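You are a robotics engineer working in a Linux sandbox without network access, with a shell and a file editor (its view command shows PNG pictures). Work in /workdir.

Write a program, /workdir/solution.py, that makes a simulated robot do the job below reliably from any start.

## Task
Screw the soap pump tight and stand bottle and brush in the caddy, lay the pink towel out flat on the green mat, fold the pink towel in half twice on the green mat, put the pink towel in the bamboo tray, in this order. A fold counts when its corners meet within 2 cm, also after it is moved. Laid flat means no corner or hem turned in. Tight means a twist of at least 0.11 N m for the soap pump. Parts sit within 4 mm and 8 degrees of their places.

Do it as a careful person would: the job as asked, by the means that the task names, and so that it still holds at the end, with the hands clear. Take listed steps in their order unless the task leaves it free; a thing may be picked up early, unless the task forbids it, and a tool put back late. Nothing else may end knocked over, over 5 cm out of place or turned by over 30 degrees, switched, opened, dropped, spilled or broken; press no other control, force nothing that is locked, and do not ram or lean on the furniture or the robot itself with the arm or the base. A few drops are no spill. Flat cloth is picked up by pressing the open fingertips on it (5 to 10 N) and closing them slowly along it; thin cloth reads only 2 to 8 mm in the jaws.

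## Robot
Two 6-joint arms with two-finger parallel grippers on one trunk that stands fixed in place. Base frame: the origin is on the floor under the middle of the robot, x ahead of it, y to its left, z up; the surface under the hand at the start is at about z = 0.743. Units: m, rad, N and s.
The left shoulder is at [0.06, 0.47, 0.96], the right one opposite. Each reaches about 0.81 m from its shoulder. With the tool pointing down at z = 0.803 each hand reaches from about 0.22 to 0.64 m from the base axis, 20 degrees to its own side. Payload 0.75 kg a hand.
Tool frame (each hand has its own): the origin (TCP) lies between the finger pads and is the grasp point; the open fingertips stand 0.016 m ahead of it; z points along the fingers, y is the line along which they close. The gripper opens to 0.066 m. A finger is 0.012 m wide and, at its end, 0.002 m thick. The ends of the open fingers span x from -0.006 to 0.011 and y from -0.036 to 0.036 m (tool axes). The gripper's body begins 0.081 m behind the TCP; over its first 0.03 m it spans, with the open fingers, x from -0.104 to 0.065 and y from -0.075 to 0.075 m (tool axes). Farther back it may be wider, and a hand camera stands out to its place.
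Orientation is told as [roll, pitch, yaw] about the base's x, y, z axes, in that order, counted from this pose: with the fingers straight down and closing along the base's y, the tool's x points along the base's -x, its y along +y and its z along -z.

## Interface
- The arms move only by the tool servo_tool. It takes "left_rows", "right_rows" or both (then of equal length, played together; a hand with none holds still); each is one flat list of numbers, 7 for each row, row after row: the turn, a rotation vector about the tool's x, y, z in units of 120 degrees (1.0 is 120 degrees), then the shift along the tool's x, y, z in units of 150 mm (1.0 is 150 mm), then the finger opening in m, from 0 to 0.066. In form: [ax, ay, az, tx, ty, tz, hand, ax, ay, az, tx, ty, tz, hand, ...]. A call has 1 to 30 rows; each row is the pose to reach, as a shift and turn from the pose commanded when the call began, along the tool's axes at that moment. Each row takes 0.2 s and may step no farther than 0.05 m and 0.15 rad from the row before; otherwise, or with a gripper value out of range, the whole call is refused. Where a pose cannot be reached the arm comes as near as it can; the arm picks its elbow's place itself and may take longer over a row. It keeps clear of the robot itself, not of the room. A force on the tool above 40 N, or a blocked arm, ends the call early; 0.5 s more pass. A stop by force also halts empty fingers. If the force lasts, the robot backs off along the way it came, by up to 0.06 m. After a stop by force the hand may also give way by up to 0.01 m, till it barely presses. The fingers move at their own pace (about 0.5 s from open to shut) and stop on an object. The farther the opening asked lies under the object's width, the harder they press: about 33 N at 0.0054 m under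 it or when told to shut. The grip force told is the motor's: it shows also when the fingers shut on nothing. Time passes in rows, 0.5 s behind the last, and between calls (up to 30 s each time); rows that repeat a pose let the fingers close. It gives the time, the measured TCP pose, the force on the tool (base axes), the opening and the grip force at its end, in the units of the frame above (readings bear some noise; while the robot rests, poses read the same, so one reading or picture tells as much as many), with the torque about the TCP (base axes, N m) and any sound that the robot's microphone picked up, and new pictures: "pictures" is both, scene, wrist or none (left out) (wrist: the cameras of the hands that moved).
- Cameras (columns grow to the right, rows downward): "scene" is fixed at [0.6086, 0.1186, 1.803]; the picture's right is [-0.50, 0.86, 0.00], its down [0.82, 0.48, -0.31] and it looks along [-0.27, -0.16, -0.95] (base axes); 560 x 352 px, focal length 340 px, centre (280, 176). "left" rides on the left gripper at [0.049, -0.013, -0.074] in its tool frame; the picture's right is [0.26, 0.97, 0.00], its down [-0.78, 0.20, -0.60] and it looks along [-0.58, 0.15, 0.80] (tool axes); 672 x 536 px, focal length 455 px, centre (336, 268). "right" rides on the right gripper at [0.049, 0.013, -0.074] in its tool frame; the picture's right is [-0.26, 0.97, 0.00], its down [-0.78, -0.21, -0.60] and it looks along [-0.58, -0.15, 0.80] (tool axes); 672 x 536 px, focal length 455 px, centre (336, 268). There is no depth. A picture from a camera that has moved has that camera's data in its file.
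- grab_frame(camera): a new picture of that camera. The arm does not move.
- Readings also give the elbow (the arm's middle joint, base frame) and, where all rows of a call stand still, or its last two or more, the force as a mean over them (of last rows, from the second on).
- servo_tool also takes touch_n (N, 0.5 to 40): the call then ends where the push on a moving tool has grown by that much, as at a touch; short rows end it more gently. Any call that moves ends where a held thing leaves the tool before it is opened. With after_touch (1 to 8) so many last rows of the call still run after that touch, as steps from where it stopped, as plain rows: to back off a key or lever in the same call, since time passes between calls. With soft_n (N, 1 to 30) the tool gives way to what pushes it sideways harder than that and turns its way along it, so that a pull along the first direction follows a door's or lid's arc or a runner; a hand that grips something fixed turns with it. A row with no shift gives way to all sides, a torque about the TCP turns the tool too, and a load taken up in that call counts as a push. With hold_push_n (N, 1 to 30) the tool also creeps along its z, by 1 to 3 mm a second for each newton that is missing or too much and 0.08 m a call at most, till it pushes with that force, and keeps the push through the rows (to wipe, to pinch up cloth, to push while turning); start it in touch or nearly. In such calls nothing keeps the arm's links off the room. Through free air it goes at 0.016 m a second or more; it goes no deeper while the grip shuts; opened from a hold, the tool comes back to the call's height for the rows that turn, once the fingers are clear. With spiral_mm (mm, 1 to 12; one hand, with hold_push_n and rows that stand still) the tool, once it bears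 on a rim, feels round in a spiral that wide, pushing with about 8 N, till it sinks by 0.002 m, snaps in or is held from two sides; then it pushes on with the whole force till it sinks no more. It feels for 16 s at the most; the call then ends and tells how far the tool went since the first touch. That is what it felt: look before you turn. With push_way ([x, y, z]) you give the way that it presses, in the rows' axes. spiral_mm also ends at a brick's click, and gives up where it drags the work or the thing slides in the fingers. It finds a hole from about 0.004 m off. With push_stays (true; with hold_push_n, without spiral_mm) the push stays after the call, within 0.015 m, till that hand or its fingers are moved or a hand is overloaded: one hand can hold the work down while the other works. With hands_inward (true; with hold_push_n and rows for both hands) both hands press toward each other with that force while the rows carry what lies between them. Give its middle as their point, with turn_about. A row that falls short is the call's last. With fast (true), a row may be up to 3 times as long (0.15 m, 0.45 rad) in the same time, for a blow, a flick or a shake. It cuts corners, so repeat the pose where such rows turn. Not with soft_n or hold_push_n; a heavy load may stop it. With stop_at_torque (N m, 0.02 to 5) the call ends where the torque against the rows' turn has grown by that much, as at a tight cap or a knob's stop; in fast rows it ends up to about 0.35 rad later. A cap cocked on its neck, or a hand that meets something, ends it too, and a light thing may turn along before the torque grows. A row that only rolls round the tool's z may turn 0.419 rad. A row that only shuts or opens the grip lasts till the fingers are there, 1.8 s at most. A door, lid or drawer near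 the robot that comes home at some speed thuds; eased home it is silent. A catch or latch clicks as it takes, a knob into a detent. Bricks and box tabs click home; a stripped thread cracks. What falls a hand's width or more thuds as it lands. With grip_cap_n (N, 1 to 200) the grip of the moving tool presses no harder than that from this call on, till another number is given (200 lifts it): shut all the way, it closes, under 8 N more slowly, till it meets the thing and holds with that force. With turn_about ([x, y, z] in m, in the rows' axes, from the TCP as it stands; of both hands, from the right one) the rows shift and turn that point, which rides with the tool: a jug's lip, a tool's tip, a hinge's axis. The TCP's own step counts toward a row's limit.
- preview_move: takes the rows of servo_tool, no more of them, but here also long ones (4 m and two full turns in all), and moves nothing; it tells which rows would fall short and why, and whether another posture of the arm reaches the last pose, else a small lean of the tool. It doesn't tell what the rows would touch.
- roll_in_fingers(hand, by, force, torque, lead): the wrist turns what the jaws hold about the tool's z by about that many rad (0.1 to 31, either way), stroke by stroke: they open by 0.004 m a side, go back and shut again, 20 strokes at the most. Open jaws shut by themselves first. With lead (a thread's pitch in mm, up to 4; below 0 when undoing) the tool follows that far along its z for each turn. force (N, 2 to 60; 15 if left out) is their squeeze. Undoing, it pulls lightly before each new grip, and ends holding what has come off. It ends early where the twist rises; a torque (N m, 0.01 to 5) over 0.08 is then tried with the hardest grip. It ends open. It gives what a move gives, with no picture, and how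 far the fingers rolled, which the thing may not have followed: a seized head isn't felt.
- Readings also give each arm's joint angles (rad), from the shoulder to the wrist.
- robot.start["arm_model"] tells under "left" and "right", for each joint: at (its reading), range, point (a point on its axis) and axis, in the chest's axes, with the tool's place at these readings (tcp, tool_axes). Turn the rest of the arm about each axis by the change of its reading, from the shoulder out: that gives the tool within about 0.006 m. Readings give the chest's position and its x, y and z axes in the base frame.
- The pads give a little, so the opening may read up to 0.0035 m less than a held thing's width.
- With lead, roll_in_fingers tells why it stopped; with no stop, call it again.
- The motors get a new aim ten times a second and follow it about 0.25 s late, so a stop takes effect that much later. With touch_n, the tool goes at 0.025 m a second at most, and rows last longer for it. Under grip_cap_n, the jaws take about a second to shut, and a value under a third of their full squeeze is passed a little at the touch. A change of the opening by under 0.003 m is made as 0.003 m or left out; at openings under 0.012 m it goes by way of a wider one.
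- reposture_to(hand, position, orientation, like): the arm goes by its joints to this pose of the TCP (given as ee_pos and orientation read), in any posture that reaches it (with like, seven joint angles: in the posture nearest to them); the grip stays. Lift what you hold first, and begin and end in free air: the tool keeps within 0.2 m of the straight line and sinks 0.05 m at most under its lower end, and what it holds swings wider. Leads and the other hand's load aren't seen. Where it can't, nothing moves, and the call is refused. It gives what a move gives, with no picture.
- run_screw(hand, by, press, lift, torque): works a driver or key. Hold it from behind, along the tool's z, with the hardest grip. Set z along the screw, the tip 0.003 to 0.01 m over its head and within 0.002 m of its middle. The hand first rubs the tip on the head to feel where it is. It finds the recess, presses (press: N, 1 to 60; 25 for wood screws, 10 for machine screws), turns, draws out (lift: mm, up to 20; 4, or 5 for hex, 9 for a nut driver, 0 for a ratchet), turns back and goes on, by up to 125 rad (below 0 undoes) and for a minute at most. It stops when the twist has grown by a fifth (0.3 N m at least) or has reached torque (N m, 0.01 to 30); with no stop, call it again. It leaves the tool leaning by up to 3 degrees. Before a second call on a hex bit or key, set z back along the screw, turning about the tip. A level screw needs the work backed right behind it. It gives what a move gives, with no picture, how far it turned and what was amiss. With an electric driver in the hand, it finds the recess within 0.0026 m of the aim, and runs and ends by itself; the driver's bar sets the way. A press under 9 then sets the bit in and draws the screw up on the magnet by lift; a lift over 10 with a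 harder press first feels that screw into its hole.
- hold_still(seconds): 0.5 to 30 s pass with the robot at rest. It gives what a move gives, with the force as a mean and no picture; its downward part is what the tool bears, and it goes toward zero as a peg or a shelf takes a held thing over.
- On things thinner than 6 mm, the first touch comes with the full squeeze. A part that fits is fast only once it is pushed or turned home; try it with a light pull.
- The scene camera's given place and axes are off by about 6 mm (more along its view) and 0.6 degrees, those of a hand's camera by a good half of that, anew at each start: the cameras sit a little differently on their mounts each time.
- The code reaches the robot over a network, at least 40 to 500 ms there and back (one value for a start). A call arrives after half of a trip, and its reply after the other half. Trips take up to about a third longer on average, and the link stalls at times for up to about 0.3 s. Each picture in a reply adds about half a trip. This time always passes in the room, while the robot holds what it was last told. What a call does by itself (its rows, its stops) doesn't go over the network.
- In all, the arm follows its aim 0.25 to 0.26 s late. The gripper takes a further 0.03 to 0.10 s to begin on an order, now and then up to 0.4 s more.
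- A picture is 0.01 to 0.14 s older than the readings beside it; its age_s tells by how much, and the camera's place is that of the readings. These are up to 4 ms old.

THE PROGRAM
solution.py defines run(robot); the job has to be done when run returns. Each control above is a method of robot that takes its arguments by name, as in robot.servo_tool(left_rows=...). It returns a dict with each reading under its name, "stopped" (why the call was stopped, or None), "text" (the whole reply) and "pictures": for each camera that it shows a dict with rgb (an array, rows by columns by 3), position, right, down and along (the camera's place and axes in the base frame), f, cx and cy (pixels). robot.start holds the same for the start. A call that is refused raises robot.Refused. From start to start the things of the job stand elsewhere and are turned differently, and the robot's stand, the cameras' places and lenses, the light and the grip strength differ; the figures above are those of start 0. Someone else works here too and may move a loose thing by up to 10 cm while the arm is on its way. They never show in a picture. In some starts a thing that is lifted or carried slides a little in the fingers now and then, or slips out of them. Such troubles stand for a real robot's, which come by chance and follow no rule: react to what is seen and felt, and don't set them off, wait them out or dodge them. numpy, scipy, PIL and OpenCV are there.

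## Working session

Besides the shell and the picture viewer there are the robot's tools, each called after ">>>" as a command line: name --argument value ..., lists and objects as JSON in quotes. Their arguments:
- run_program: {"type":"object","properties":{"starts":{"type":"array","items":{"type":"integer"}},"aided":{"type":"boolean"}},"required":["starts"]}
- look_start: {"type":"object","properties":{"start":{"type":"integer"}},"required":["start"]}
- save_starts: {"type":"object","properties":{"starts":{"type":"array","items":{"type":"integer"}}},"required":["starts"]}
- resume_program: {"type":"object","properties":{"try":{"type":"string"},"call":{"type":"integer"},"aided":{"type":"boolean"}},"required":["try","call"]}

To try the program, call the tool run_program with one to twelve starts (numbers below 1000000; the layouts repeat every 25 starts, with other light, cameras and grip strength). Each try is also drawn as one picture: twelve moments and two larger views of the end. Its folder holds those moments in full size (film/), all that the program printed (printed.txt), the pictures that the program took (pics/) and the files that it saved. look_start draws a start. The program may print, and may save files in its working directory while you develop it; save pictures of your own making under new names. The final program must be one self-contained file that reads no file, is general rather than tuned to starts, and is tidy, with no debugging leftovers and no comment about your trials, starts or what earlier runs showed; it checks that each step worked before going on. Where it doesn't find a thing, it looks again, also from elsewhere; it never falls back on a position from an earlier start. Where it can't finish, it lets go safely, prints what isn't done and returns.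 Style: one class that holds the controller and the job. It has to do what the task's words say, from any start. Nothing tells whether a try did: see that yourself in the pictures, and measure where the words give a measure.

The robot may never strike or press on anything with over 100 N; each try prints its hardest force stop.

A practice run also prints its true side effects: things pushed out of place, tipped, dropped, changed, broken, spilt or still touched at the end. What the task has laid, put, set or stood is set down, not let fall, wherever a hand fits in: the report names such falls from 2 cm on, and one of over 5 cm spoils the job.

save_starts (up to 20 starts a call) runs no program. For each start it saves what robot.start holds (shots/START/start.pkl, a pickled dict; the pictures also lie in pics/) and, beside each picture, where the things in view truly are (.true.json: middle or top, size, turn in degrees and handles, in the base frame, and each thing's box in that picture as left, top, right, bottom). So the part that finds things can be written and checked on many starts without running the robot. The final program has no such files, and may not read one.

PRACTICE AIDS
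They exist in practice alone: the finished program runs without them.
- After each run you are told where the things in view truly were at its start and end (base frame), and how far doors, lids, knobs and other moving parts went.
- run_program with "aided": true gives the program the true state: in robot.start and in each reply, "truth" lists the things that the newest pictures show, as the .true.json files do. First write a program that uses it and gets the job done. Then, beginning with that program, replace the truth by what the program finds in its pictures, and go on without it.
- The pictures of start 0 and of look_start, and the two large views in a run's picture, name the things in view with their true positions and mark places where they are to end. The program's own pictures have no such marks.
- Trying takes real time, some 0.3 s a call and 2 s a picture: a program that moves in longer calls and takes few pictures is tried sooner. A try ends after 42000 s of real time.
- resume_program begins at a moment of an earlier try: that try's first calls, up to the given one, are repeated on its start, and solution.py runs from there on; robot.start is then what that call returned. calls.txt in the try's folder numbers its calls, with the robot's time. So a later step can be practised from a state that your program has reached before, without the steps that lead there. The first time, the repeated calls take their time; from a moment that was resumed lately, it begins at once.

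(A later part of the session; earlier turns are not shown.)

```bash
cd /workdir/dev; cat src/p_towel.py
```

```text
    # ------------------------------------------------------------ holding cloth

    def fingertip(self, hand):
        position, axes = self.goal(hand)
        return position + axes @ FINGERTIP

    def spin(self, hand):
        """How far the hand is rolled against the plane of its arm."""
        arm = self.arm[hand]
        return -arm.goal[5] * arm.links.sense[5] - arm.goal[3] * arm.links.sense[3] * np.cos(arm.goal[4])

    def unleaned(self, hand):
        """The tool's axes as they are turned now, but with the fingers straight down."""
        axes = self.goal(hand)[1]
        return turn(turn_between(axes[:, 2], -UP)) @ axes

    def reaching(self, hand, tip, axes):
        """These tool axes, swung outward just enough for the fingertips to reach a point."""
        hinge = level(self.outward(hand, tip) - np.pi / 2)
        for lean in np.radians(np.arange(0, 120, 3)):
            leaned = turn(lean * hinge) @ axes
            if self.within_reach(hand, tip - leaned @ FINGERTIP, leaned):
                return leaned
        raise Failure(f"the {hand} hand cannot reach {np.round(tip, 3)}")

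    def pinch_axes(self, hand, tip, closing, freedom=0.0, roll=0.0):
        """A tool that closes about along a heading; roll lowers the finger that lies toward that heading."""
        out = self.outward(hand, tip)
        options = sorted(((lean, off, flip) for lean in np.radians(np.arange(-20, 53, 4)) for flip in (0, np.pi)
                          for off in np.linspace(-freedom, freedom, 7 if freedom else 1)),
                         key=lambda option: abs(option[0]) + 0.7 * abs(option[1]) + 0.1 * option[2])
        for margin, roll in ((0.012, roll), (0.003, roll), (0.003, roll / 2), (0.0, 0.0)):
            for lean, off, flip in options:
                yaw = out + wrap(closing + off - np.pi / 2 - out, np.pi)
                axes = turn(roll * level(closing + off + np.pi / 2)) @ tool_axes(yaw + flip, lean, yaw)
                if abs(wrap(yaw + flip - out)) < 2.2 and all(
                        self.has_room(tip + 0.012 * UP + shift * level(closing) - axes @ FINGERTIP, axes, 0.0, None, margin, hand)
                        for shift in (-0.012, 0.012)):
                    return axes
        raise Failure(f"the {hand} hand cannot reach {np.round(tip, 3)}")

    def trace(self, tips, axes=None, step=0.03, **options):
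        """Leads the fingertips of one or both hands through lists of points, in step with each other."""
        legs = {hand: [] for hand in tips}
        for hand, points in tips.items():
            joints = self.arm[hand].goal
            for point, frame in zip(points, axes[hand] if axes else [self.unleaned(hand)] * len(points)):
                frame = self.reaching(hand, point, frame)
                leg = np.array([joints] + self.line(hand, point - frame @ FINGERTIP, frame, step / 3, joints))
                legs[hand].append(leg)
                joints = leg[-1]
        counts = [round(max(max(1, (len(leg) - 1) * max(1 / 3, np.abs(np.diff(leg, axis=0)).max() / 0.28)) for leg in both))
                  for both in zip(*legs.values())]
        return self.follow({hand: [row for leg, count in zip(legs[hand], counts) for row in resampled(leg, count)]
                            for hand in tips}, **options)

    def carry_cloth(self, tips, axes=None, step=0.04):
        stopped = self.trace(tips, axes, step)
        if not all(self.holds_cloth(hand) for hand in tips):
            raise Failure("the towel slipped from the fingers")
        if stopped:
            raise Failure("the towel could not be moved")

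    def come_over(self, grips):
        """Brings open hands through free air to above their grips."""
        paths = {}
        for hand, grip in grips.items():
            top = at_height(grip.middles[0], SAFE_Z)
            frame = self.reaching(hand, top, grip.axes)
            paths[hand] = self.arc(hand, self.solve(hand, top - frame @ FINGERTIP, frame))
        self.follow(paths, dict.fromkeys(grips, OPEN))
        for hand in grips:
            if not self.arm[hand].sure:
                self.resync(hand)

    def rise(self, *hands):
        self.trace({hand: [at_height(self.fingertip(hand), max(SAFE_Z, self.fingertip(hand)[2]))] for hand in hands}, step=0.045)

    def slide_fingers(self, middles, opening, **options):
        """Moves the fingers steadily to an opening while their middle goes through points, one for each row."""
        paths, openings = {}, {}
        for hand, points in middles.items():
            arm, axes = self.arm[hand], self.reaching(hand, points[-1], self.goal(hand)[1])
            paths[hand] = [self.line(hand, point - axes @ FINGERTIP, axes)[-1] for point in [*points, points[-1], points[-1]]]
            openings[hand] = np.r_[np.linspace(arm.opening, opening, len(points) + 1)[1:], opening, opening]
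        return self.follow(paths, openings, free=False, **options)

    def press(self, tips, axes, opening):
        """Lowers the fingertips toward points until they press on something. Returns how much higher they aim then."""
        axes = {hand: [frame] * 2 for hand, frame in axes.items()}
        self.trace({hand: [tip + 0.04 * UP, tip + 0.015 * UP] for hand, tip in tips.items()}, axes,
                   openings=dict.fromkeys(tips, opening))
        give = {hand: PRESS * np.clip((norm((tip - self.arm[hand].links.shoulder)[:2]) / 0.52) ** 2, 0.5, 1.3)
                for hand, tip in tips.items()}
        rise = {hand: -give[hand] for hand in tips}
        before = {hand: self.reading[hand + "_contact_force"][2] for hand in tips}
        for _ in range(3):
            stopped = self.trace({hand: [tip + rise[hand] * UP] for hand, tip in tips.items()}, axes, 0.008, free=False)
            if stopped:
                return {hand: self.fingertip(hand)[2] - tip[2] - give[hand] for hand, tip in tips.items()}
            errors = {hand: self.pose(hand)[0][2] - self.goal(hand)[0][2] - give[hand] for hand in tips}
            self.say("press", mm(list(errors.values())), "rise", mm(list(rise.values())), [mm(self.pose(hand)[0] - self.goal(hand)[0]).tolist() for hand in tips], "F", [round(self.reading[hand + "_contact_force"][2] - before[hand]) for hand in tips])
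            rise = {hand: rise[hand] + errors[hand] for hand in tips}
            if all(errors[hand] > -0.35 * give[hand] for hand in tips):
                break
        return rise

    def shut(self, hands, rows):
        """Closes the fingers steadily while the arms stand still."""
        tracks = {hand: np.c_[np.tile(self.arm[hand].command, (rows + 3, 1)),
                              np.r_[np.linspace(self.arm[hand].opening, 0, rows + 1), 0, 0]] for hand in hands}
        for hand in hands:
            self.arm[hand].opening = 0.0
        self.play(tracks, grip_cap_n=200)

    def pinch(self, grips):
        """Presses the open fingertips on the cloth, closes them along it, and lifts them a little."""
        axes = {hand: grip.axes for hand, grip in grips.items()}
        span = max(grip.span for grip in grips.values())
        rise = self.press({hand: grip.middles[0] for hand, grip in grips.items()}, axes, span)
        sweeps = any(len(grip.middles) > 2 for grip in grips.values())
        stopped = self.slide_fingers({hand: grip.middles[1:] + rise[hand] * UP for hand, grip in grips.items()},
                                     0.0 if sweeps else span, grip_cap_n=200)
        if stopped or not sweeps:
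            self.shut(grips, 3 if sweeps else 9)
        self.trace({hand: [self.fingertip(hand) + grip.lift] for hand, grip in grips.items()},
                   {hand: [axes[hand]] for hand in grips}, 0.015, free=False)
        for hand in grips:
            if not self.arm[hand].sure:
                self.resync(hand)
        self.say("width", [float(mm(self.width(hand))) for hand in grips], [mm(self.pose(h)[0] - self.goal(h)[0]).tolist() for h in grips])
        return all(self.holds_cloth(hand) for hand in grips)

    def top_grip(self, hand, point, closing, freedom, layers):
        """A grip in which both fingers gather the cloth between them."""
        axes = self.pinch_axes(hand, at_height(point, MAT_Z), closing, freedom)
        point = at_height(point, MAT_Z + layers * LAYER + 0.005 * abs(axes[2, 0]))
        return SimpleNamespace(middles=np.array([point, point]), axes=axes, span=0.054, lift=0.03 * UP)

    def edge_grip(self, hand, edge, outward, span=0.054, roll=0.1, height=0.005, freedom=0.0):
        """A grip in which one finger holds the cloth down to a height while the other sweeps its edge up against it."""
        edge = at_height(edge, MAT_Z)
        axes = self.pinch_axes(hand, edge - 0.035 * outward, heading(outward), freedom, roll)
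        across = axes[:, 1] * np.sign(axes[:, 1] @ outward)
        inner = at_height(edge + 0.006 * unit(at_height(across, 0)) - span * across, MAT_Z + 0.005 * abs(axes[2, 0]))
        middles = [inner + opening / 2 * across + max(height, -opening * across[2]) * UP for opening in np.linspace(span, 0, 11)]
        return SimpleNamespace(middles=np.array(middles), axes=axes, span=span, lift=0.03 * (UP - outward))

    def holds_cloth(self, hand):
        return 0.001 < self.width(hand) < 0.03

    def lay_down(self, ends, way, drop, axes=None):
        """Lifts the held cloth, which hangs down by a drop, and lays it down behind the hands as they go one way to their ends."""
        axes = axes or {hand: self.unleaned(hand) for hand in ends}
        starts = {hand: at_height(end - (drop + 0.055) * way, MAT_Z + drop + 0.02) for hand, end in ends.items()}
        self.carry_cloth({hand: [at_height(self.fingertip(hand), start[2] + 0.03), start + 0.035 * UP, start]
                          for hand, start in starts.items()}, {hand: [self.unleaned(hand), axes[hand], axes[hand]] for hand in ends})
        self.tw()
        self.carry_cloth({hand: [starts[hand] + 0.07 * way - 0.04 * UP, end - 0.03 * way + 0.02 * UP, end]
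                          for hand, end in ends.items()}, {hand: [axes[hand]] * 3 for hand in ends}, 0.025)
        self.tw()

    def release_cloth(self, ways, opening, stroke=0.0):
        """Opens the hands so that the finger on one side moves away and the other follows by a stroke, and lifts them."""
        across = {hand: at_height(self.goal(hand)[1][:, 1], 0) for hand in ways}
        shifts = np.linspace(0, opening / 2 + stroke, 6)[1:, None]
        self.slide_fingers({hand: self.fingertip(hand) + shifts * np.sign(across[hand] @ way) * across[hand]
                            for hand, way in ways.items()}, opening)
        self.rise(*ways)

    def watch(self, hand, target, distance, slant=0.4, bearing=None):
        """A picture of a target from a hand's camera, taken as steeply as the arm allows."""
        camera = self.arm[hand].camera
        bearing = self.outward(hand, target) if bearing is None else bearing
        for slant in np.arange(slant, 1.7, 0.05):
            ahead, axes = tool_axes(bearing, slant)[:, 2], tool_axes(bearing, slant - 0.62)
            axes = turn(turn_between(axes @ camera.axes[:, 2], ahead)) @ axes
            position = target - distance * ahead - axes @ camera.position
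            if self.within_reach(hand, position, axes):
                break
        self.travel(hand, position, axes, OPEN)
        return self.look(hand)

    def on_mat(self, x, y, z=0.0):
        return at_height(self.mat, MAT_Z) + about_z(self.mat[2]) @ [x, y, z]

    def survey(self, layers=1):
        """The towel as the scene camera shows it with the arms out of the way."""
        self.park(*HANDS)
        self.scene = self.look("scene")
        sheet = sheet_of(cloth_map([self.scene], MAT_Z + LAYER * (layers + 1) / 4)[0])
        self.say("sheet", mm(sheet.middle), mm(sheet.size), "area %.3f" % (sheet.area / TOWEL.prod()), np.round([corner_angle(sheet, c) for c in sheet.corners], 2), [has_open_edge(sheet, s) for s in (-1, 1)], lies_flat(sheet)); self.tw()
        return sheet

    # ------------------------------------------------------------ spreading the towel

    def grab_heap(self, sheet):
        """Takes the towel by the tip that sticks out most, or else anywhere. Returns the hand that holds it."""
        middle = sheet.points.mean(0)
        hand = "left" if middle[1] > 0.05 else "right"
        for attempt in range(4):
            cloth = cloth_map([self.watch(hand, middle, 0.42)], MAT_Z + 0.008)[0]
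            if attempt == 0:
                points = GRID[cloth]
                far = points[np.argmax(norm(points - points.mean(0)))]
                tip, inward = cloth_tip(cloth, unit(far - points.mean(0)), far)
                place = tip + 0.028 * inward, heading(inward) + np.pi / 2, 0.6
            else:
                depth = cv2.distanceTransform(cloth.astype(np.uint8), cv2.DIST_L2, 5) * CELL
                points = GRID[depth > min(0.01 + 0.015 * attempt, 0.8 * depth.max())]
                point = points[np.argmin(norm(points - [0.4, 0.2 * SIDE[hand], 0]))]
                place = point, self.outward(hand, point) + np.pi / 2, 0.4
            self.say("heap", attempt, mm(place[0]))
            try:
                grip = self.top_grip(hand, *place, 1 + (attempt > 0))
            except Failure:
                continue
            if self.pinch({hand: grip}):
                return hand
        raise Failure("the towel could not be picked up")

    def take_lowest_corner(self, holder, taker, bite):
        """Lifts the towel clear by one hand, and the other takes its lowest corner from below. Returns how far down that hung."""
        side = SIDE[holder]
        top = np.array([0.38, 0.1 * side, 1.45])
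        self.carry_cloth({holder: [at_height(top, 1.08), top]}, step=0.045)
        plumb = self.fingertip(holder), UP
        for aside in (0.0, -0.5, 0.4):
            first = lowest_ray(self.watch(taker, top - 0.46 * UP, 0.38, 1.5, 1.65 * side))
            tip = meeting_point([first, plumb], [1, 0.01])
            axes = tool_axes(self.outward(taker, tip) + aside * side, np.pi / 2)
            self.swing(taker, tip - 0.03 * UP - 0.16 * axes[:, 2], axes)
            tip = meeting_point([first, plumb, lowest_ray(self.look(taker))], [1, 0.01, 3])
            self.move(taker, tip - 0.015 * UP - 0.075 * axes[:, 2], step=0.025)
            view = self.look(taker)
            tip = meeting_point([first, plumb, lowest_ray(view)], [1, 0.01, 3])
            aim = hanging_middle(view, tip, axes[:, 2], bite) + 0.012 * axes[:, 2] - PAD_X * axes[:, 0]
            self.say("tip", mm(tip), mm(aim - tip)); self.tw()
            path = self.line(taker, aim - 0.015 * UP, step=0.025)
            self.follow({taker: path + path[-1:] + self.line(taker, aim + bite * UP, step=0.014, start=path[-1])})
            self.look(taker)
            self.set_fingers(taker, 0.0, 4, grip_cap_n=200)
            self.say("length", int(1000 * norm(tip - plumb[0])), "width", mm(self.width(taker))); self.tw()
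            if self.holds_cloth(taker):
                return norm(tip - plumb[0])
            self.move(taker, tip - 0.13 * axes[:, 2], opening=OPEN)
        raise Failure("the towel's corner could not be taken")

    def side_by_side(self, holder):
        """Brings the hands from one over the other to the same height, the fingers down."""
        ends, paths = {}, {}
        self.carry_cloth({holder: [self.fingertip(holder) + [0, 0.04 * SIDE[holder], -0.09]]})
        for hand in HANDS:
            tip = np.array([0.36, 0.15 * SIDE[hand], 1.1])
            axes = self.reaching(hand, tip, self.unleaned(hand))
            ends[hand] = self.solve(hand, tip - axes @ FINGERTIP, axes)
        count = max(len(self.arc(hand, ends[hand])) for hand in HANDS)
        stopped = self.follow({hand: resampled(np.array([self.arm[hand].goal, ends[hand]]), count) for hand in HANDS})
        if stopped or not all(self.holds_cloth(hand) for hand in HANDS):
            raise Failure("the towel slipped from the fingers")

    def take_diagonal(self, sheet):
        """Passes the towel from hand to hand until they hold opposite corners. Returns the span that makes it taut."""
        hand, span = self.grab_heap(sheet), 0.465
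        for enough, bite in ((0.49, 0.024), (0.455, 0.024), (0.45, 0.024), (1.0, 0.06), (1.0, 0.024), (0.45, 0.024), (0.43, 0.024)):
            other = HANDS[hand == "left"]
            length = self.take_lowest_corner(hand, other, bite)
            self.side_by_side(hand)
            if length > enough:
                return span
            self.set_fingers(hand, OPEN)
            hand, span = other, 0.487
        raise Failure("the towel's corners were not found")

    def lay_out(self, side, span, height, drop, axes=None):
        """Lays the towel on the mat by the corners of a long edge, which ends on the near (-1) or far (1) side."""
        ahead = np.clip(0.4 - self.mat[0], -0.02, 0.02) + side * (drop - TOWEL[0] / 2)
        self.lay_down({hand: self.on_mat(ahead, SIDE[hand] * span / 2 - 0.01, height) for hand in HANDS},
                      side * level(self.mat[2]), drop, axes)
        self.release_cloth({hand: np.array([side, 0.5 * SIDE[hand], 0]) for hand in HANDS}, 0.04, 0.02)

    def shake_out(self, sheet):
        """Finds opposite corners, lays the towel down by them, and changes one for a corner of a long edge."""
        span, middle = self.take_diagonal(sheet), self.mat[1] - 0.03
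        self.lay_down({hand: np.array([0.51, middle + SIDE[hand] * span / 2, MAT_Z + 0.02]) for hand in HANDS}, level(0), 0.25)
        hand, tip = top_flap(self.look("scene"), middle)
        self.release_cloth({hand: level(SIDE[hand] * np.pi / 2)}, 0.05)
        for _ in range(3):
            view = self.watch(hand, at_height(tip, MAT_Z), 0.33)
            tip, inward = cloth_tip(cloth_map([view], MAT_Z + 0.005)[0], level(SIDE[hand] * np.radians(160)), tip)
            self.say("flap", hand, mm(tip), inward)
            if self.pinch({hand: self.edge_grip(hand, tip + 0.003 * inward, -inward, freedom=0.6)}):
                return self.lay_out(-1, 0.39, 0.016, 0.278)
        raise Failure("the towel's corner could not be picked up")

    def lift_edge(self, corners, side):
        """Takes a long edge by its two corners. Returns the way along it."""
        along = unit(corners["left"] - corners["right"])
        grips = {hand: self.edge_grip(hand, corners[hand] - SIDE[hand] * INSET * along, side * np.cross(along, UP))
                 for hand in HANDS}
        self.come_over(grips)
        if not self.pinch(grips):
            raise Failure("the towel's corners could not be picked up")
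        self.tw()
        return along

    def lay_again(self, sheet, side):
        """Lifts the towel by the two free corners of a long edge, so that whatever is turned in falls open."""
        along = self.lift_edge({hand: sheet.corners[side, SIDE[hand]] for hand in HANDS}, side)
        span = min(norm(self.fingertip("left") - self.fingertip("right")) + 0.02, TOWEL[1] + 0.008 - 2 * INSET)
        swing = about_z(self.mat[2] + np.pi / 2 - heading(along))
        self.lay_out(side, span, 0.012, 0.255, {hand: swing @ self.unleaned(hand) for hand in HANDS})

    def spread_towel(self):
        """Returns the towel once it lies flat on the mat."""
        side = 1
        for _ in range(6):
            sheet = self.survey()
            if lies_flat(sheet) and np.all(np.abs(sheet.points - self.on_mat(0, 0))[:, :2] < MAT_HALF + 0.004):
                return sheet
            sides = [one for one in (side, -side) if has_open_edge(sheet, one)]
            if sides:
                self.lay_again(sheet, sides[0])
            else:
                self.shake_out(sheet)
            side = -sides[0] if sides else 1
        raise Failure("the towel does not come to lie flat")

    def drop_towel(self):
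        """After a step has failed: lowers what the hands still hold onto the mat, and lets go."""
        holding = [hand for hand in HANDS if self.holds_cloth(hand)]
        for hand in HANDS:
            if hand not in holding:
                self.set_fingers(hand, OPEN)
                self.rise(hand)
                self.park(hand)
        if holding:
            self.rise(*holding)
            apart = (len(holding) - 1) * 0.13
            self.trace({hand: [self.on_mat(0, SIDE[hand] * (apart or 0.08), height) for height in (0.3, 0.05)] for hand in holding})
            self.release_cloth({hand: SIDE[hand] * level(np.pi / 2) for hand in holding}, OPEN)

    # ------------------------------------------------------------ folding the towel

    def close_map(self, hand, spot, layers, distance=0.36):
        """The towel as a hand's camera shows it from over a spot; the scene camera fills in the rest."""
        return cloth_map([self.scene, self.watch(hand, at_height(spot, MAT_Z), distance, 0.1, 0.0)], MAT_Z + layers * LAYER / 2)[0]

    def place_hands(self, paths, axes, ways, stroke):
        """Carries held cloth through lists of points, stops exactly at the last, and lets go."""
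        self.carry_cloth(paths, axes, 0.02)
        self.follow({hand: [self.arm[hand].goal] for hand in paths})
        self.say("placed", [mm(self.pose(h)[0] - self.goal(h)[0]).tolist() for h in paths]); self.tw()
        self.release_cloth(ways, max(map(self.width, ways)) + 0.03, stroke)

    def fold_long(self, sheet):
        """Carries the far corners over onto the near ones."""
        corners = {-1: {}, 1: {}}
        for hand in HANDS:
            cloth = self.close_map(hand, (sheet.corners[1, SIDE[hand]] + sheet.corners[-1, SIDE[hand]]) / 2, 1)
            for side in corners:
                corners[side][hand] = corner_near(cloth, sheet.corners[side, SIDE[hand]], (sheet.axes * [side, SIDE[hand], 0]).T[:2])
        self.say("corners", [mm(c[:2]).tolist() for s in corners.values() for c in s.values()]); self.tw()
        first = self.lift_edge(corners[1], 1)
        along = unit(corners[-1]["left"] - corners[-1]["right"])
        across, paths = np.cross(along, UP), {}
        span = norm(corners[1]["left"] - corners[1]["right"]) - 2 * INSET
        for hand in HANDS:
            start = self.fingertip(hand)
            end = (corners[-1]["left"] + corners[-1]["right"]) / 2 + (SIDE[hand] * span / 2 - 0.004) * along + 0.047 * across
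            paths[hand] = [at_height(start + share * (end - start), MAT_Z + height)
                           for share, height in ((0.3, 0.085), (0.55, 0.095), (0.8, 0.06), (0.95, 0.028), (1, 0.018))]
        swing = about_z(heading(along) - heading(first))
        self.place_hands(paths, {hand: [swing @ self.unleaned(hand)] * 5 for hand in HANDS}, dict.fromkeys(HANDS, -across), 0.0)

    def fold_across(self, sheet):
        """Carries the left end of the doubled towel over onto its right end."""
        across, along = sheet.axes[:, 0], sheet.axes[:, 1]
        span, roll, height = self.option("across", (0.054, 0.2, 0.011), (0.062, 0.28, 0.008), (0.046, 0.3, 0.008))
        corner = corner_near(self.close_map("left", sheet.corners[-1, 1] + 0.05 * across, 2, 0.3), sheet.corners[-1, 1], [-across, along])
        grips = {"left": self.edge_grip("left", corner + 0.055 * across, along, span, roll, height)}
        self.say("corner", mm(corner))
        self.come_over(grips)
        if not self.pinch(grips):
            raise Failure("the towel could not be picked up")
        self.tw(); self.look("left")
        axes = self.unleaned("left")
        apex = np.array([self.fingertip("left")[0], 0.235, MAT_Z + 0.22])
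        self.carry_cloth({"left": [at_height(self.fingertip("left"), MAT_Z + 0.14), apex, apex - 0.06 * along - 0.02 * UP]}, {"left": [axes] * 3}, 0.025)
        self.tw()
        cloth = cloth_map([self.look("scene")], MAT_Z + LAYER)[0] & (GRID[..., 1] < 0.06)
        base, bite = sheet_of(cloth), (corner - grips["left"].middles[-1]) @ along
        across, along = base.axes[:, 0], base.axes[:, 1]
        corner = corner_near(cloth, base.corners[-1, -1], [-across, -along])
        self.say("base", mm(corner), mm(base.size), along)
        end = at_height(corner + 0.055 * across + (bite - 0.004) * along, MAT_Z + 0.028)
        self.place_hands({"left": [end + 0.03 * along + 0.025 * UP, end]}, {"left": [base.axes @ sheet.axes.T @ axes] * 2},
                         {"left": -along}, 0.027)

    def move_stack(self, sheet, middle, way):
        """Takes the folded towel by its open end, and lays it round a point with that end facing one way."""
        across, outward = sheet.axes[:, 0], -sheet.axes[:, 1]
        span, roll, height = self.option("stack", (0.066, 0.4, 0.014), (0.066, 0.58, 0.016), (0.066, 0.3, 0.012))
        corner = corner_near(self.close_map("right", sheet.corners[-1, -1] + 0.05 * across, 3, 0.3), sheet.corners[-1, -1], [-across, outward])
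        grip = self.edge_grip("right", corner + 0.06 * across + 0.002 * outward, outward, span, roll, height)
        self.say("corner", mm(corner), mm(grip.middles[-1]))
        self.come_over({"right": grip})
        if not self.pinch({"right": grip}):
            raise Failure("the towel could not be picked up")
        self.tw(); self.look("right")
        swing = about_z(heading(way) - heading(outward))
        here, axes = grip.middles[-1], swing @ grip.axes
        end = at_height(middle + swing @ (here - sheet.middle) + 0.008 * way, middle[2] + 0.026)
        self.carry_cloth({"right": [at_height(here - back * outward, MAT_Z + rise) for back, rise in ((0.12, 0.15), (0.15, 0.24))]},
                         {"right": [grip.axes] * 2}, 0.025)
        self.tw()
        self.carry_cloth({"right": [at_height(end - 0.18 * way, MAT_Z + 0.24)]}, {"right": [axes]}, 0.025)
        self.tw()
        self.place_hands({"right": [at_height(end - 0.175 * way, MAT_Z + 0.185), end - 0.03 * way + 0.02 * UP, end]},
                         {"right": [axes] * 3}, {"right": way}, 0.025)

    def stow(self, sheet):
        if not self.notice(self.look("scene"), TRAY):
            raise Failure("the tray was not found")
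        floor, frame = self.things[TRAY.name]
        self.move_stack(sheet, floor + 0.006 * UP, frame[:, 0] * np.sign(frame[0, 0]))
```

```bash
cd /workdir/dev; cat src/c_cloth.py src/j_motion.py
```

```text
# ---------------------------------------------------------------- the towel in pictures

def finger_mask(view):
    """The part of a hand camera's picture that its own fingers hide."""
    mask = np.zeros(view.rgb.shape[:2], np.uint8)
    if view.name != "scene":
        for edges in finger_edges(view.opening).reshape(2, 3, 2, 3):
            ends = project(view.mount, edges)
            far = ends[:, 0] + 2000 * unit(ends[:, 1] - ends[:, 0])
            cv2.fillConvexPoly(mask, cv2.convexHull(np.int32([ends[0, 0], ends[2, 0], far[0], far[2]])), 1)
    return cv2.dilate(mask, np.ones((13, 13), np.uint8)) > 0


def pink_mask(view):
    bright, red, blue = colours(view.rgb, view.white)
    pink = (red > 0.12) & (red + blue > 0.14) & (blue > -0.12) & (bright * np.expm1(red) > 0.05)
    return (opened(pink, 3) > 0) & ~finger_mask(view)


def cloth_map(views, z):
    """Two maps of the table: where the towel is, and where it surely is not. Later views overrule earlier ones."""
    cloth, bare = np.zeros((2,) + GRID.shape[:2], bool)
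    for view in views:
        pixels = project(view, GRID + z * UP)
        pink = pink_mask(view)
        bright = colours(view.rgb, view.white)[0]
        clear = ((green_mask(view.rgb) > 0) | (bright > 0.5)) & ~finger_mask(view)
        known = cv2.morphologyEx((clear | pink).astype(np.uint8), cv2.MORPH_CLOSE, np.ones((7, 7), np.uint8))
        known = within(pink, pixels) & (sample(known.astype(np.float32), pixels) > 0.99)
        pink = sample(pink.astype(np.float32), pixels) > 0.5
        cloth, bare = np.where(known, pink, cloth), np.where(known, ~pink, bare)
    parts = blobs(cloth, 150)
    if not parts:
        raise Failure("the towel is not in view")
    return binary_fill_holes(parts[0]), bare


def cloth_tip(cloth, direction, near=None):
    """The point of the cloth that lies farthest in a direction, and the way from it into the cloth."""
    points = GRID[cloth]
    if near is not None:
        points = points[norm(points[:, :2] - near[:2]) < 0.06]
    if len(points) < 50:
        raise Failure("the towel's corner is not in view")
    for _ in range(2):
        tip = points[np.argsort(points @ direction)[-3:]].mean(0)
        direction = unit(tip - points[norm(points - tip) < 0.035].mean(0))
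        points = points[norm(points - tip) < 0.05]
    return tip, -direction


def edge_strength(view, start, direction, z):
    """How clearly an edge runs across the cloth from a point, about in a direction."""
    image = np.log(cv2.GaussianBlur(view.rgb.sum(2, dtype=np.float32), (0, 0), 0.6) + 10)
    inside = cv2.erode(pink_mask(view).astype(np.uint8), np.ones((5, 5), np.uint8)).astype(np.float32)
    best = 0.0
    for angle in heading(direction) + np.radians(np.arange(-14, 15, 2)):
        pixels = project(view, at_height(start, z) + np.arange(0.015, 0.1, 0.002)[:, None, None] * level(angle)
                         + np.arange(-0.016, 0.0161, 0.002)[:, None] * level(angle + np.pi / 2))
        weight = sample(inside, pixels).min(1)
        best = max(best, np.ptp(np.diff(sample(image, pixels), axis=1).T @ weight / (weight.sum() + 3)))
    return best


def top_flap(view, middle):
    """Of a towel laid down by two opposite corners: the side on which the upper flap's tip lies, and that tip.

    The upper flap's edge runs on across the lower one from the notch between the two tips."""
    cloth = cloth_map([view], MAT_Z + LAYER)[0]
    tips = {hand: cloth_tip(cloth & (SIDE[hand] * (GRID[..., 1] - middle) > 0), level(np.pi - 0.35 * SIDE[hand]))[0]
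            for hand in HANDS}
    rim = GRID[tuple(np.int32(outline(cloth)).T[::-1])]
    span = tips["left"] - tips["right"]
    share, depth = (rim - tips["right"]) @ span / (span @ span), (rim - tips["right"]) @ np.cross(unit(span), UP)
    notch = rim[np.argmax(np.where((share > 0.2) & (share < 0.8) & (depth < 0.11), depth, -1))]
    hand = max(HANDS, key=lambda hand: edge_strength(view, notch, notch - tips[hand], MAT_Z + LAYER))
    return hand, tips[hand]


def sheet_of(cloth):
    """The smallest rectangle round the cloth: its pose and size, and the cloth's own corners in it."""
    points = GRID[cloth] + MAT_Z * UP
    axes = about_z(wrap(np.radians(cv2.minAreaRect(np.float32(points[:, :2]))[2]), np.pi / 2))
    local = points @ axes
    low, high = np.percentile(local, [0.5, 99.5], axis=0)
    corners = {(i, k): points[np.argsort(local @ [i, k, 0])[-3:]].mean(0) for i in (-1, 1) for k in (-1, 1)}
    return SimpleNamespace(middle=axes @ (low + high) / 2, axes=axes, size=(high - low)[:2] / 0.99 + CELL,
                           corners=corners, points=points, area=len(points) * CELL ** 2)


def corner_angle(sheet, corner):
    """The angle between the cloth's two edges at a corner."""
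    distance = norm(sheet.points - sheet.corners[corner])
    return np.sum((distance > 0.04) & (distance < 0.08)) * CELL ** 2 / ((0.08 ** 2 - 0.04 ** 2) / 2)


def has_open_edge(sheet, side):
    """Whether a whole long edge with two free corners lies on the near (-1) or far (1) side."""
    length = norm(sheet.corners[side, 1] - sheet.corners[side, -1])
    return abs(length - TOWEL[1] + 0.015) < 0.035 and all(1.25 < corner_angle(sheet, (side, k)) < 2.0 for k in (-1, 1))


def lies_flat(sheet):
    """Whether the cloth shows the towel's full size, with four sharp corners."""
    gaps = [norm(corner - sheet.middle - sheet.axes @ [i * TOWEL[0] / 2, k * TOWEL[1] / 2, 0])
            for (i, k), corner in sheet.corners.items()]
    return sheet.area > 0.975 * TOWEL.prod() and max(gaps) < 0.016


def corner_near(cloth, guess, ways):
    """Where two edges of the cloth, which face these two ways, meet near a guess."""
    local, place = (GRID[cloth] - guess) @ np.transpose(ways), np.zeros(2)
    for k in (0, 1, 0, 1):
        band = (np.abs(local[:, 1 - k] - place[1 - k] + 0.028) < 0.02) & (np.abs(local[:, k]) < 0.03)
        place[k] = np.count_nonzero(band) * CELL ** 2 / 0.04 - 0.03
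    return guess + place @ ways


def lowest_ray(view):
    """The line of sight to the lowest point of the hanging towel."""
    parts = blobs(pink_mask(view), 500)
    if not parts:
        raise Failure("the towel slipped from the fingers")
    ray = unit(rays(view, outline(parts[0])))
    return view.position, unit(ray[np.argsort(ray[:, 2])[:8]].mean(0))


def hanging_middle(view, tip, way, height):
    """The hanging towel's tip, shifted across a way of approach toward the middle of the cloth within a height over it."""
    ray = rays(view, np.argwhere(pink_mask(view))[::7, ::-1])
    offsets = view.position + ray * ((tip - view.position) @ way / (ray @ way))[:, None] - tip
    across = np.cross(way, UP)
    aside = np.r_[0, offsets[(offsets[:, 2] < height) & (norm(offsets) < 0.07)] @ across]
    return tip + np.clip(aside.mean(), -0.016, 0.016) * across


def meeting_point(lines, weights):
    """The point nearest to several lines, each given as (origin, direction)."""
    across = [weight * (np.eye(3) - np.outer(way, way)) for (_, way), weight in zip(lines, weights)]
    return np.linalg.solve(sum(across), sum(matrix @ origin for matrix, (origin, _) in zip(across, lines)))
class Job:
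    """The controller of both arms, and the steps of the job."""

    def __init__(self, robot):
        self.robot = robot
        self.reading = robot.start
        self.arm = {hand: self.describe_arm(hand) for hand in HANDS}
        self.white = {}
        self.scene_error = np.zeros(6)
        self.mat = None
        self.things = {}
        self.held = None
        self.cargo = None

    def describe_arm(self, hand):
        start, side = self.robot.start, SIDE[hand]
        links = arm_links(start["arm_model"][hand], np.array(start["chest position"]))
        joints = np.delete(start[hand + "_joint angles"], 2)
        right, along = unit(np.array([0.2558 * side, 0.9667, 0])), unit(np.array([-0.577, 0.1526 * side, 0.8024]))
        picture = start["pictures"][hand]
        camera = SimpleNamespace(position=np.array([0.0485, -0.013 * side, -0.074]),
                                 axes=np.c_[right, np.cross(along, right), along], f=picture["f"],
                                 centre=np.array([picture["cx"], picture["cy"]]) - 0.5)
        return SimpleNamespace(links=links, camera=camera, offset=np.zeros(6), goal=joints, command=joints,
                               way=np.zeros(6), bias=np.zeros((2, 6)), sure=False, opening=start[hand + "_grip_width"])

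    # ------------------------------------------------------------ where the arms are

    def read_joints(self, hand):
        """Joint angles as the motors tell them, refined by the more finely resolved pose reading."""
        rough = np.delete(self.reading[hand + "_joint angles"], 2)
        axes = Rotation.from_euler("xyz", self.reading[hand + "_orientation"]).as_matrix() @ DOWNWARD
        fine = inverse(self.arm[hand].links, np.array(self.reading[hand + "_ee_pos"]), axes, rough, -0.1)
        return fine if fine is not None and np.abs(fine - rough).max() < 0.006 else rough

    def joints(self, hand):
        return self.read_joints(hand) + self.arm[hand].offset

    def pose(self, hand):
        return forward(self.arm[hand].links, self.joints(hand))

    def goal(self, hand):
        return forward(self.arm[hand].links, self.arm[hand].goal)

    def width(self, hand):
        return self.reading[hand + "_grip_width"]

    def solve(self, hand, position, axes, near=None, margin=0.11):
        arm = self.arm[hand]
        return inverse(arm.links, position, axes, arm.goal if near is None else near, margin)

    def outward(self, hand, point):
        return heading(point - self.arm[hand].links.shoulder)

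    def within_reach(self, hand, position, axes):
        links = self.arm[hand].links
        slack = links.upper + links.fore - norm(position - links.hand * axes[:, 2] - links.shoulder)
        return slack > 0.015 and self.solve(hand, position, axes) is not None

    # ------------------------------------------------------------ moving

    def line(self, hand, position, axes=None, step=0.035, start=None):
        """Joint angles along a straight line to a pose."""
        joints = self.arm[hand].goal if start is None else start
        origin, first = forward(self.arm[hand].links, joints)
        swing = np.zeros(3) if axes is None else turn_of(axes @ first.T)
        count = 1 + int(max(norm(position - origin) / step, norm(swing) / (3.5 * step)))
        path = []
        for share in np.arange(1, count + 1) / count:
            joints = self.solve(hand, origin + share * (position - origin), turn(share * swing) @ first, joints, 0.06)
            if joints is None:
                raise Failure(f"the {hand} hand cannot reach {np.round(position, 3)}")
            path.append(joints)
        return path

    def arc(self, hand, joints, step=0.04, start=None):
        """Joint angles along a straight line in joint space."""
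        first = self.arm[hand].goal if start is None else start
        poses = [forward(self.arm[hand].links, first + share * (joints - first)) for share in np.linspace(0, 1, 9)]
        pace = max(max(norm(b[0] - a[0]) / step, norm(turn_of(b[1] @ a[1].T)) / (3.4 * step))
                   for a, b in zip(poses, poses[1:]))
        count = 1 + int(max(8 * pace, np.abs(joints - first).max() / 0.25))
        return list(first + np.arange(1, count + 1)[:, None] / count * (joints - first))

    def commands(self, hand, path):
        """The joint commands that make the sagging, sticking joints follow a path."""
        arm = self.arm[hand]
        previous, way, result = self.joints(hand), arm.way, []
        for joints in path:
            way = np.clip(way + (joints - previous) / 0.004, -1, 1)
            sag, band = sag_and_friction(arm.links, joints)
            bias = arm.bias[0] * (1 - way) / 2 + arm.bias[1] * (1 + way) / 2
            result.append(np.clip(joints - arm.offset - sag + way * band - bias,
                                  arm.links.limits[:, 0] + 0.01, arm.links.limits[:, 1] - 0.01))
            previous = joints
        arm.way = way
        return result

    def follow(self, paths, openings=None, free=True, **options):
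        """Plays joint paths of one or both hands together. Returns why the robot stopped, if it did."""
        count = max(len(path) for path in paths.values())
        tracks = {}
        for hand, path in paths.items():
            arm = self.arm[hand]
            path = list(path) + [path[-1]] * (count - len(path))
            wanted = np.broadcast_to((openings or {}).get(hand, arm.opening), count)
            tracks[hand] = np.c_[[arm.command] + self.commands(hand, path), np.r_[wanted[0], wanted]]
            arm.goal, arm.opening = path[-1], float(wanted[-1])
        stopped = self.play(tracks, **options)
        for hand in paths:
            arm = self.arm[hand]
            if stopped or "hold_push_n" in options or "soft_n" in options:
                arm.goal = self.joints(hand)
            elif free:
                error = np.clip(self.joints(hand) - arm.goal, -0.03, 0.03) * (np.abs(arm.way) == 1)
                arm.bias = np.clip(arm.bias + error * np.where([arm.way < 0, arm.way > 0], 1.0, 0.4), -0.05, 0.05)
        return stopped

    def play(self, tracks, turn_limit=0.145, **options):
        """Sends tracks of joint commands and openings, split into steps and calls that the robot accepts."""
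        pieces = 1
        for hand, track in tracks.items():
            poses = [forward(self.arm[hand].links, row[:6]) for row in track]
            pieces = np.maximum(pieces, [1 + int(max(norm(b[0] - a[0]) / 0.048, norm(turn_of(b[1] @ a[1].T)) / turn_limit))
                                         for a, b in zip(poses, poses[1:])])
        times = np.concatenate([k + np.arange(1, n + 1) / n for k, n in enumerate(pieces)])
        for first in range(0, len(times), 30):
            sent, rows = {}, {}
            for hand, track in tracks.items():
                arm = self.arm[hand]
                sent[hand] = np.array([np.interp(times[first:first + 30], np.arange(len(track)), column)
                                       for column in track.T]).T
                origin, frame = forward(arm.links, arm.command)
                rows[hand + "_rows"] = []
                for row in sent[hand]:
                    position, axes = forward(arm.links, row[:6])
                    rows[hand + "_rows"] += np.r_[turn_of(frame.T @ axes) / np.radians(120),
                                                  (position - origin) @ frame / 0.15, np.clip(row[6], 0, OPEN)].tolist()
            self.reading = self.robot.servo_tool(**rows, **options)
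            stopped = self.reading["stopped"] or ("out of reach" if "out of reach" in self.reading["text"] else None)
            for hand in tracks:
                self.track_command(hand, sent[hand][:, :6], stopped, options)
            if stopped:
                return stopped
        return None

    def track_command(self, hand, sent, stopped, options):
        """Works out what the arm is now commanded to, also where a call ended early or gave way."""
        arm = self.arm[hand]
        yielded = "hold_push_n" in options or "soft_n" in options
        if not stopped and not yielded:
            arm.command = sent[-1]
            return
        joints = self.read_joints(hand)
        neutral = joints - sag_and_friction(arm.links, joints)[0]
        command = sent[-1]
        if stopped:
            track = np.vstack([arm.command, sent])
            dense = np.vstack([np.linspace(a, b, 20) for a, b in zip(track, track[1:])])
            command = dense[np.argmin(norm((dense - neutral) * [1, 1, 1, 0.3, 0.3, 0.3]))]
        if yielded:
            position, axes = forward(arm.links, neutral)
            position = position + axes[:, 2] * (0.009 + options.get("hold_push_n", 0) / 1400)
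            estimate = inverse(arm.links, position, forward(arm.links, command)[1], command, -0.1)
            command = neutral if estimate is None else estimate
        arm.command, arm.way, arm.bias, arm.sure = command, np.zeros(6), arm.bias - arm.bias.mean(0), False

    def resync(self, hand):
        """In free air, makes the arm's command exactly what the controller takes it to be."""
        arm = self.arm[hand]
        position, axes = forward(arm.links, arm.command)
        try:
            self.reading = self.robot.reposture_to(
                hand=hand, position=position.tolist(), like=np.insert(arm.command, 2, 0).tolist(),
                orientation=Rotation.from_matrix(axes @ DOWNWARD).as_euler("xyz").tolist())
        except self.robot.Refused:
            return
        arm.bias, arm.sure = arm.bias - arm.bias.mean(0), True

    def move(self, hand, position, axes=None, opening=None, step=0.035, **options):
        return self.follow({hand: self.line(hand, position, axes, step)},
                           None if opening is None else {hand: opening}, **options)

    def swing(self, hand, position, axes, opening=None):
        """Goes to a pose through free air by the shortest way of the joints."""
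        joints = self.solve(hand, position, axes)
        if joints is None:
            raise Failure(f"the {hand} hand cannot reach {np.round(position, 3)}")
        for _ in range(2):
            stopped = self.follow({hand: self.arc(hand, joints)}, None if opening is None else {hand: opening})
            if self.arm[hand].sure:
                break
            self.resync(hand)
        return stopped

    def travel(self, hand, position, axes, opening=None):
        """Goes to a pose over the top of whatever stands on the table."""
        here, frame = self.goal(hand)
        if norm((position - here)[:2]) < 0.03 and norm(turn_of(axes @ frame.T)) < 0.3 and self.arm[hand].sure:
            return self.move(hand, position, axes, opening)
        if here[2] < SAFE_Z - 0.01:
            self.move(hand, self.pulled_in(hand, at_height(here, SAFE_Z), frame), step=0.045)
        self.swing(hand, self.pulled_in(hand, at_height(position, max(position[2], SAFE_Z)), axes), axes, opening)
        if position[2] < SAFE_Z:
            self.move(hand, position)

    def pulled_in(self, hand, position, axes):
        """A position, brought nearer to the shoulder if it is out of reach."""
        for pull in np.arange(0, 0.15, 0.005):
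            nearer = position - pull * level(self.outward(hand, position))
            if self.within_reach(hand, nearer, axes):
                return nearer
        return position

    def settle(self, hand, sideways=0.001, upright=0.003, tries=6):
        """Nudges the command until the tool really stands at its goal."""
        for _ in range(tries):
            error = self.pose(hand)[0] - self.goal(hand)[0]
            if norm(error[:2]) < sideways and abs(error[2]) < upright:
                return
            self.follow({hand: [self.arm[hand].goal]})

    def set_fingers(self, hand, opening, rows=3, **options):
        """Moves the fingers and leaves the arm's command as it is."""
        arm = self.arm[hand]
        arm.opening = opening
        self.play({hand: np.tile(np.r_[arm.command, opening], (rows + 1, 1))}, **options)
        if "hold_push_n" in options:
            arm.goal = self.joints(hand)
        return self.width(hand)

    def roll(self, hand, angle, pace=0.38, **options):
        """Turns only the last joint, clockwise as the hand sees it. Returns the angle turned, and any stop."""
        arm = self.arm[hand]
        sense, before = arm.links.sense[5], self.read_joints(hand)[5]
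        track = np.tile(np.r_[arm.command, arm.opening], (2 + int(abs(angle) / pace), 1))
        track[:, 5] += np.linspace(0, angle * sense, len(track))
        stopped = self.play({hand: track}, 0.41, **options)
        arm.goal = np.r_[arm.goal[:5], self.joints(hand)[5]]
        return (self.read_joints(hand)[5] - before) * sense, stopped

    def roll_room(self, hand):
        """How far the last joint can still be turned back (negative) and on."""
        arm = self.arm[hand]
        return np.sort((arm.links.limits[5] + [0.12, -0.12] - arm.command[5]) * arm.links.sense[5])

    def park(self, *hands):
        for _ in range(2):
            if not self.follow({hand: self.arc(hand, PARK_POSTURE) for hand in hands}):
                return
            for hand in hands:
                self.resync(hand)

    # ------------------------------------------------------------ cameras

    def hand_view(self, hand, joints):
        camera = self.arm[hand].camera
        position, axes = forward(self.arm[hand].links, joints)
        return SimpleNamespace(position=position + axes @ camera.position, axes=axes @ camera.axes,
                               f=camera.f, centre=camera.centre, name=hand)

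    def look(self, name):
        """A new picture with its camera's corrected place."""
        reply = self.robot.grab_frame(camera=name)
        self.reading = {**self.reading, **reply}
        picture = reply["pictures"][name]
        if name == "scene":
            view = SimpleNamespace(position=np.array(picture["position"]), f=picture["f"], name=name,
                                   axes=np.c_[picture["right"], picture["down"], picture["along"]],
                                   centre=np.array([picture["cx"], picture["cy"]]) - 0.5)
            view = shifted(view, self.scene_error)
        else:
            view = self.hand_view(name, self.joints(name))
            view.opening, view.mount = self.width(name), self.arm[name].camera
        view.rgb, view.white = picture["rgb"], self.white.get(name)
        return view

    def calibrate(self):
        """Finds the mat, the cameras' true places and the joints' zero errors from the mat's edges."""
        for hand in HANDS:
            self.resync(hand)
        self.follow({hand: self.line(hand, at_height(self.goal(hand)[0], 1.05)) for hand in HANDS},
                    dict.fromkeys(HANDS, OPEN))
        shots = {hand: [] for hand in HANDS}
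        for posture in SURVEY_POSTURES:
            self.follow({hand: self.arc(hand, posture) + [posture] for hand in HANDS})
            for hand in HANDS:
                rgb = self.look(hand).rgb
                shots[hand].append((self.read_joints(hand), rgb, *mat_border(rgb, 5)))
        self.park(*HANDS)
        scene = self.look("scene")
        border, table = mat_border(scene.rgb, 3)
        if len(border) < 30:
            raise Failure("the green mat is not in view")
        self.white["scene"] = np.median(table, 0)
        for hand in HANDS:
            table = np.vstack([shot[3] for shot in shots[hand]])
            self.white[hand] = np.median(table, 0)
            mean = np.mean([shot[1][..., 1] for shot in shots[hand]], 0, dtype=np.float32)
            self.arm[hand].camera = fit_mount(self.arm[hand].camera, cv2.GaussianBlur(mean, (0, 0), 1))
        self.fit_arms(shots, scene, border)

    def fit_arms(self, shots, scene, border):
        flat = on_plane(scene, border, MAT_Z)[:, :2]
        middle, size, angle = cv2.minAreaRect(flat.astype(np.float32))
        first = np.r_[middle, wrap(np.radians(angle) + (size[0] > size[1]) * np.pi / 2, np.pi)]
        cameras = {hand: self.arm[hand].camera for hand in HANDS}
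        spread = np.r_[[0.05] * 3, [0.008] * 3, [0.01] * 3,
                       ([0.02, 0.008, 0.008, 0.03, 0.03, 0.04] + [0.0003] * 3 + [0.002] * 3) * 2]

        def misfit(x):
            mat = first + x[:3]
            parts = [x / spread * 3, border_misfit(shifted(scene, x[3:9]), border, mat)]
            for hand, own in zip(HANDS, x[9:].reshape(2, 12)):
                self.arm[hand].camera = shifted(cameras[hand], own[6:])
                parts += [border_misfit(self.hand_view(hand, joints + own[:6]), pixels[::2], mat)
                          for joints, _, pixels, _ in shots[hand]]
            return np.concatenate(parts)

        def robust(x, scale):
            values = misfit(x)
            seen = values[len(x):]
            return np.r_[values[:len(x)], np.sign(seen) * scale * np.sqrt(np.log1p((seen / scale) ** 2))]

        x = np.zeros(len(spread))
        for scale in (20, 5, 1.5):
            x = least_squares(robust, x, args=(scale,), x_scale=spread, max_nfev=12).x
        if np.median(np.abs(misfit(x))) > 1.5:
            raise Failure("the cameras do not agree on where the mat is")
        self.mat, self.scene_error = first + x[:3], x[3:9]
        for hand, own in zip(HANDS, x[9:].reshape(2, 12)):
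            self.arm[hand].offset = own[:6]
            self.arm[hand].goal = self.arm[hand].goal + own[:6]
```

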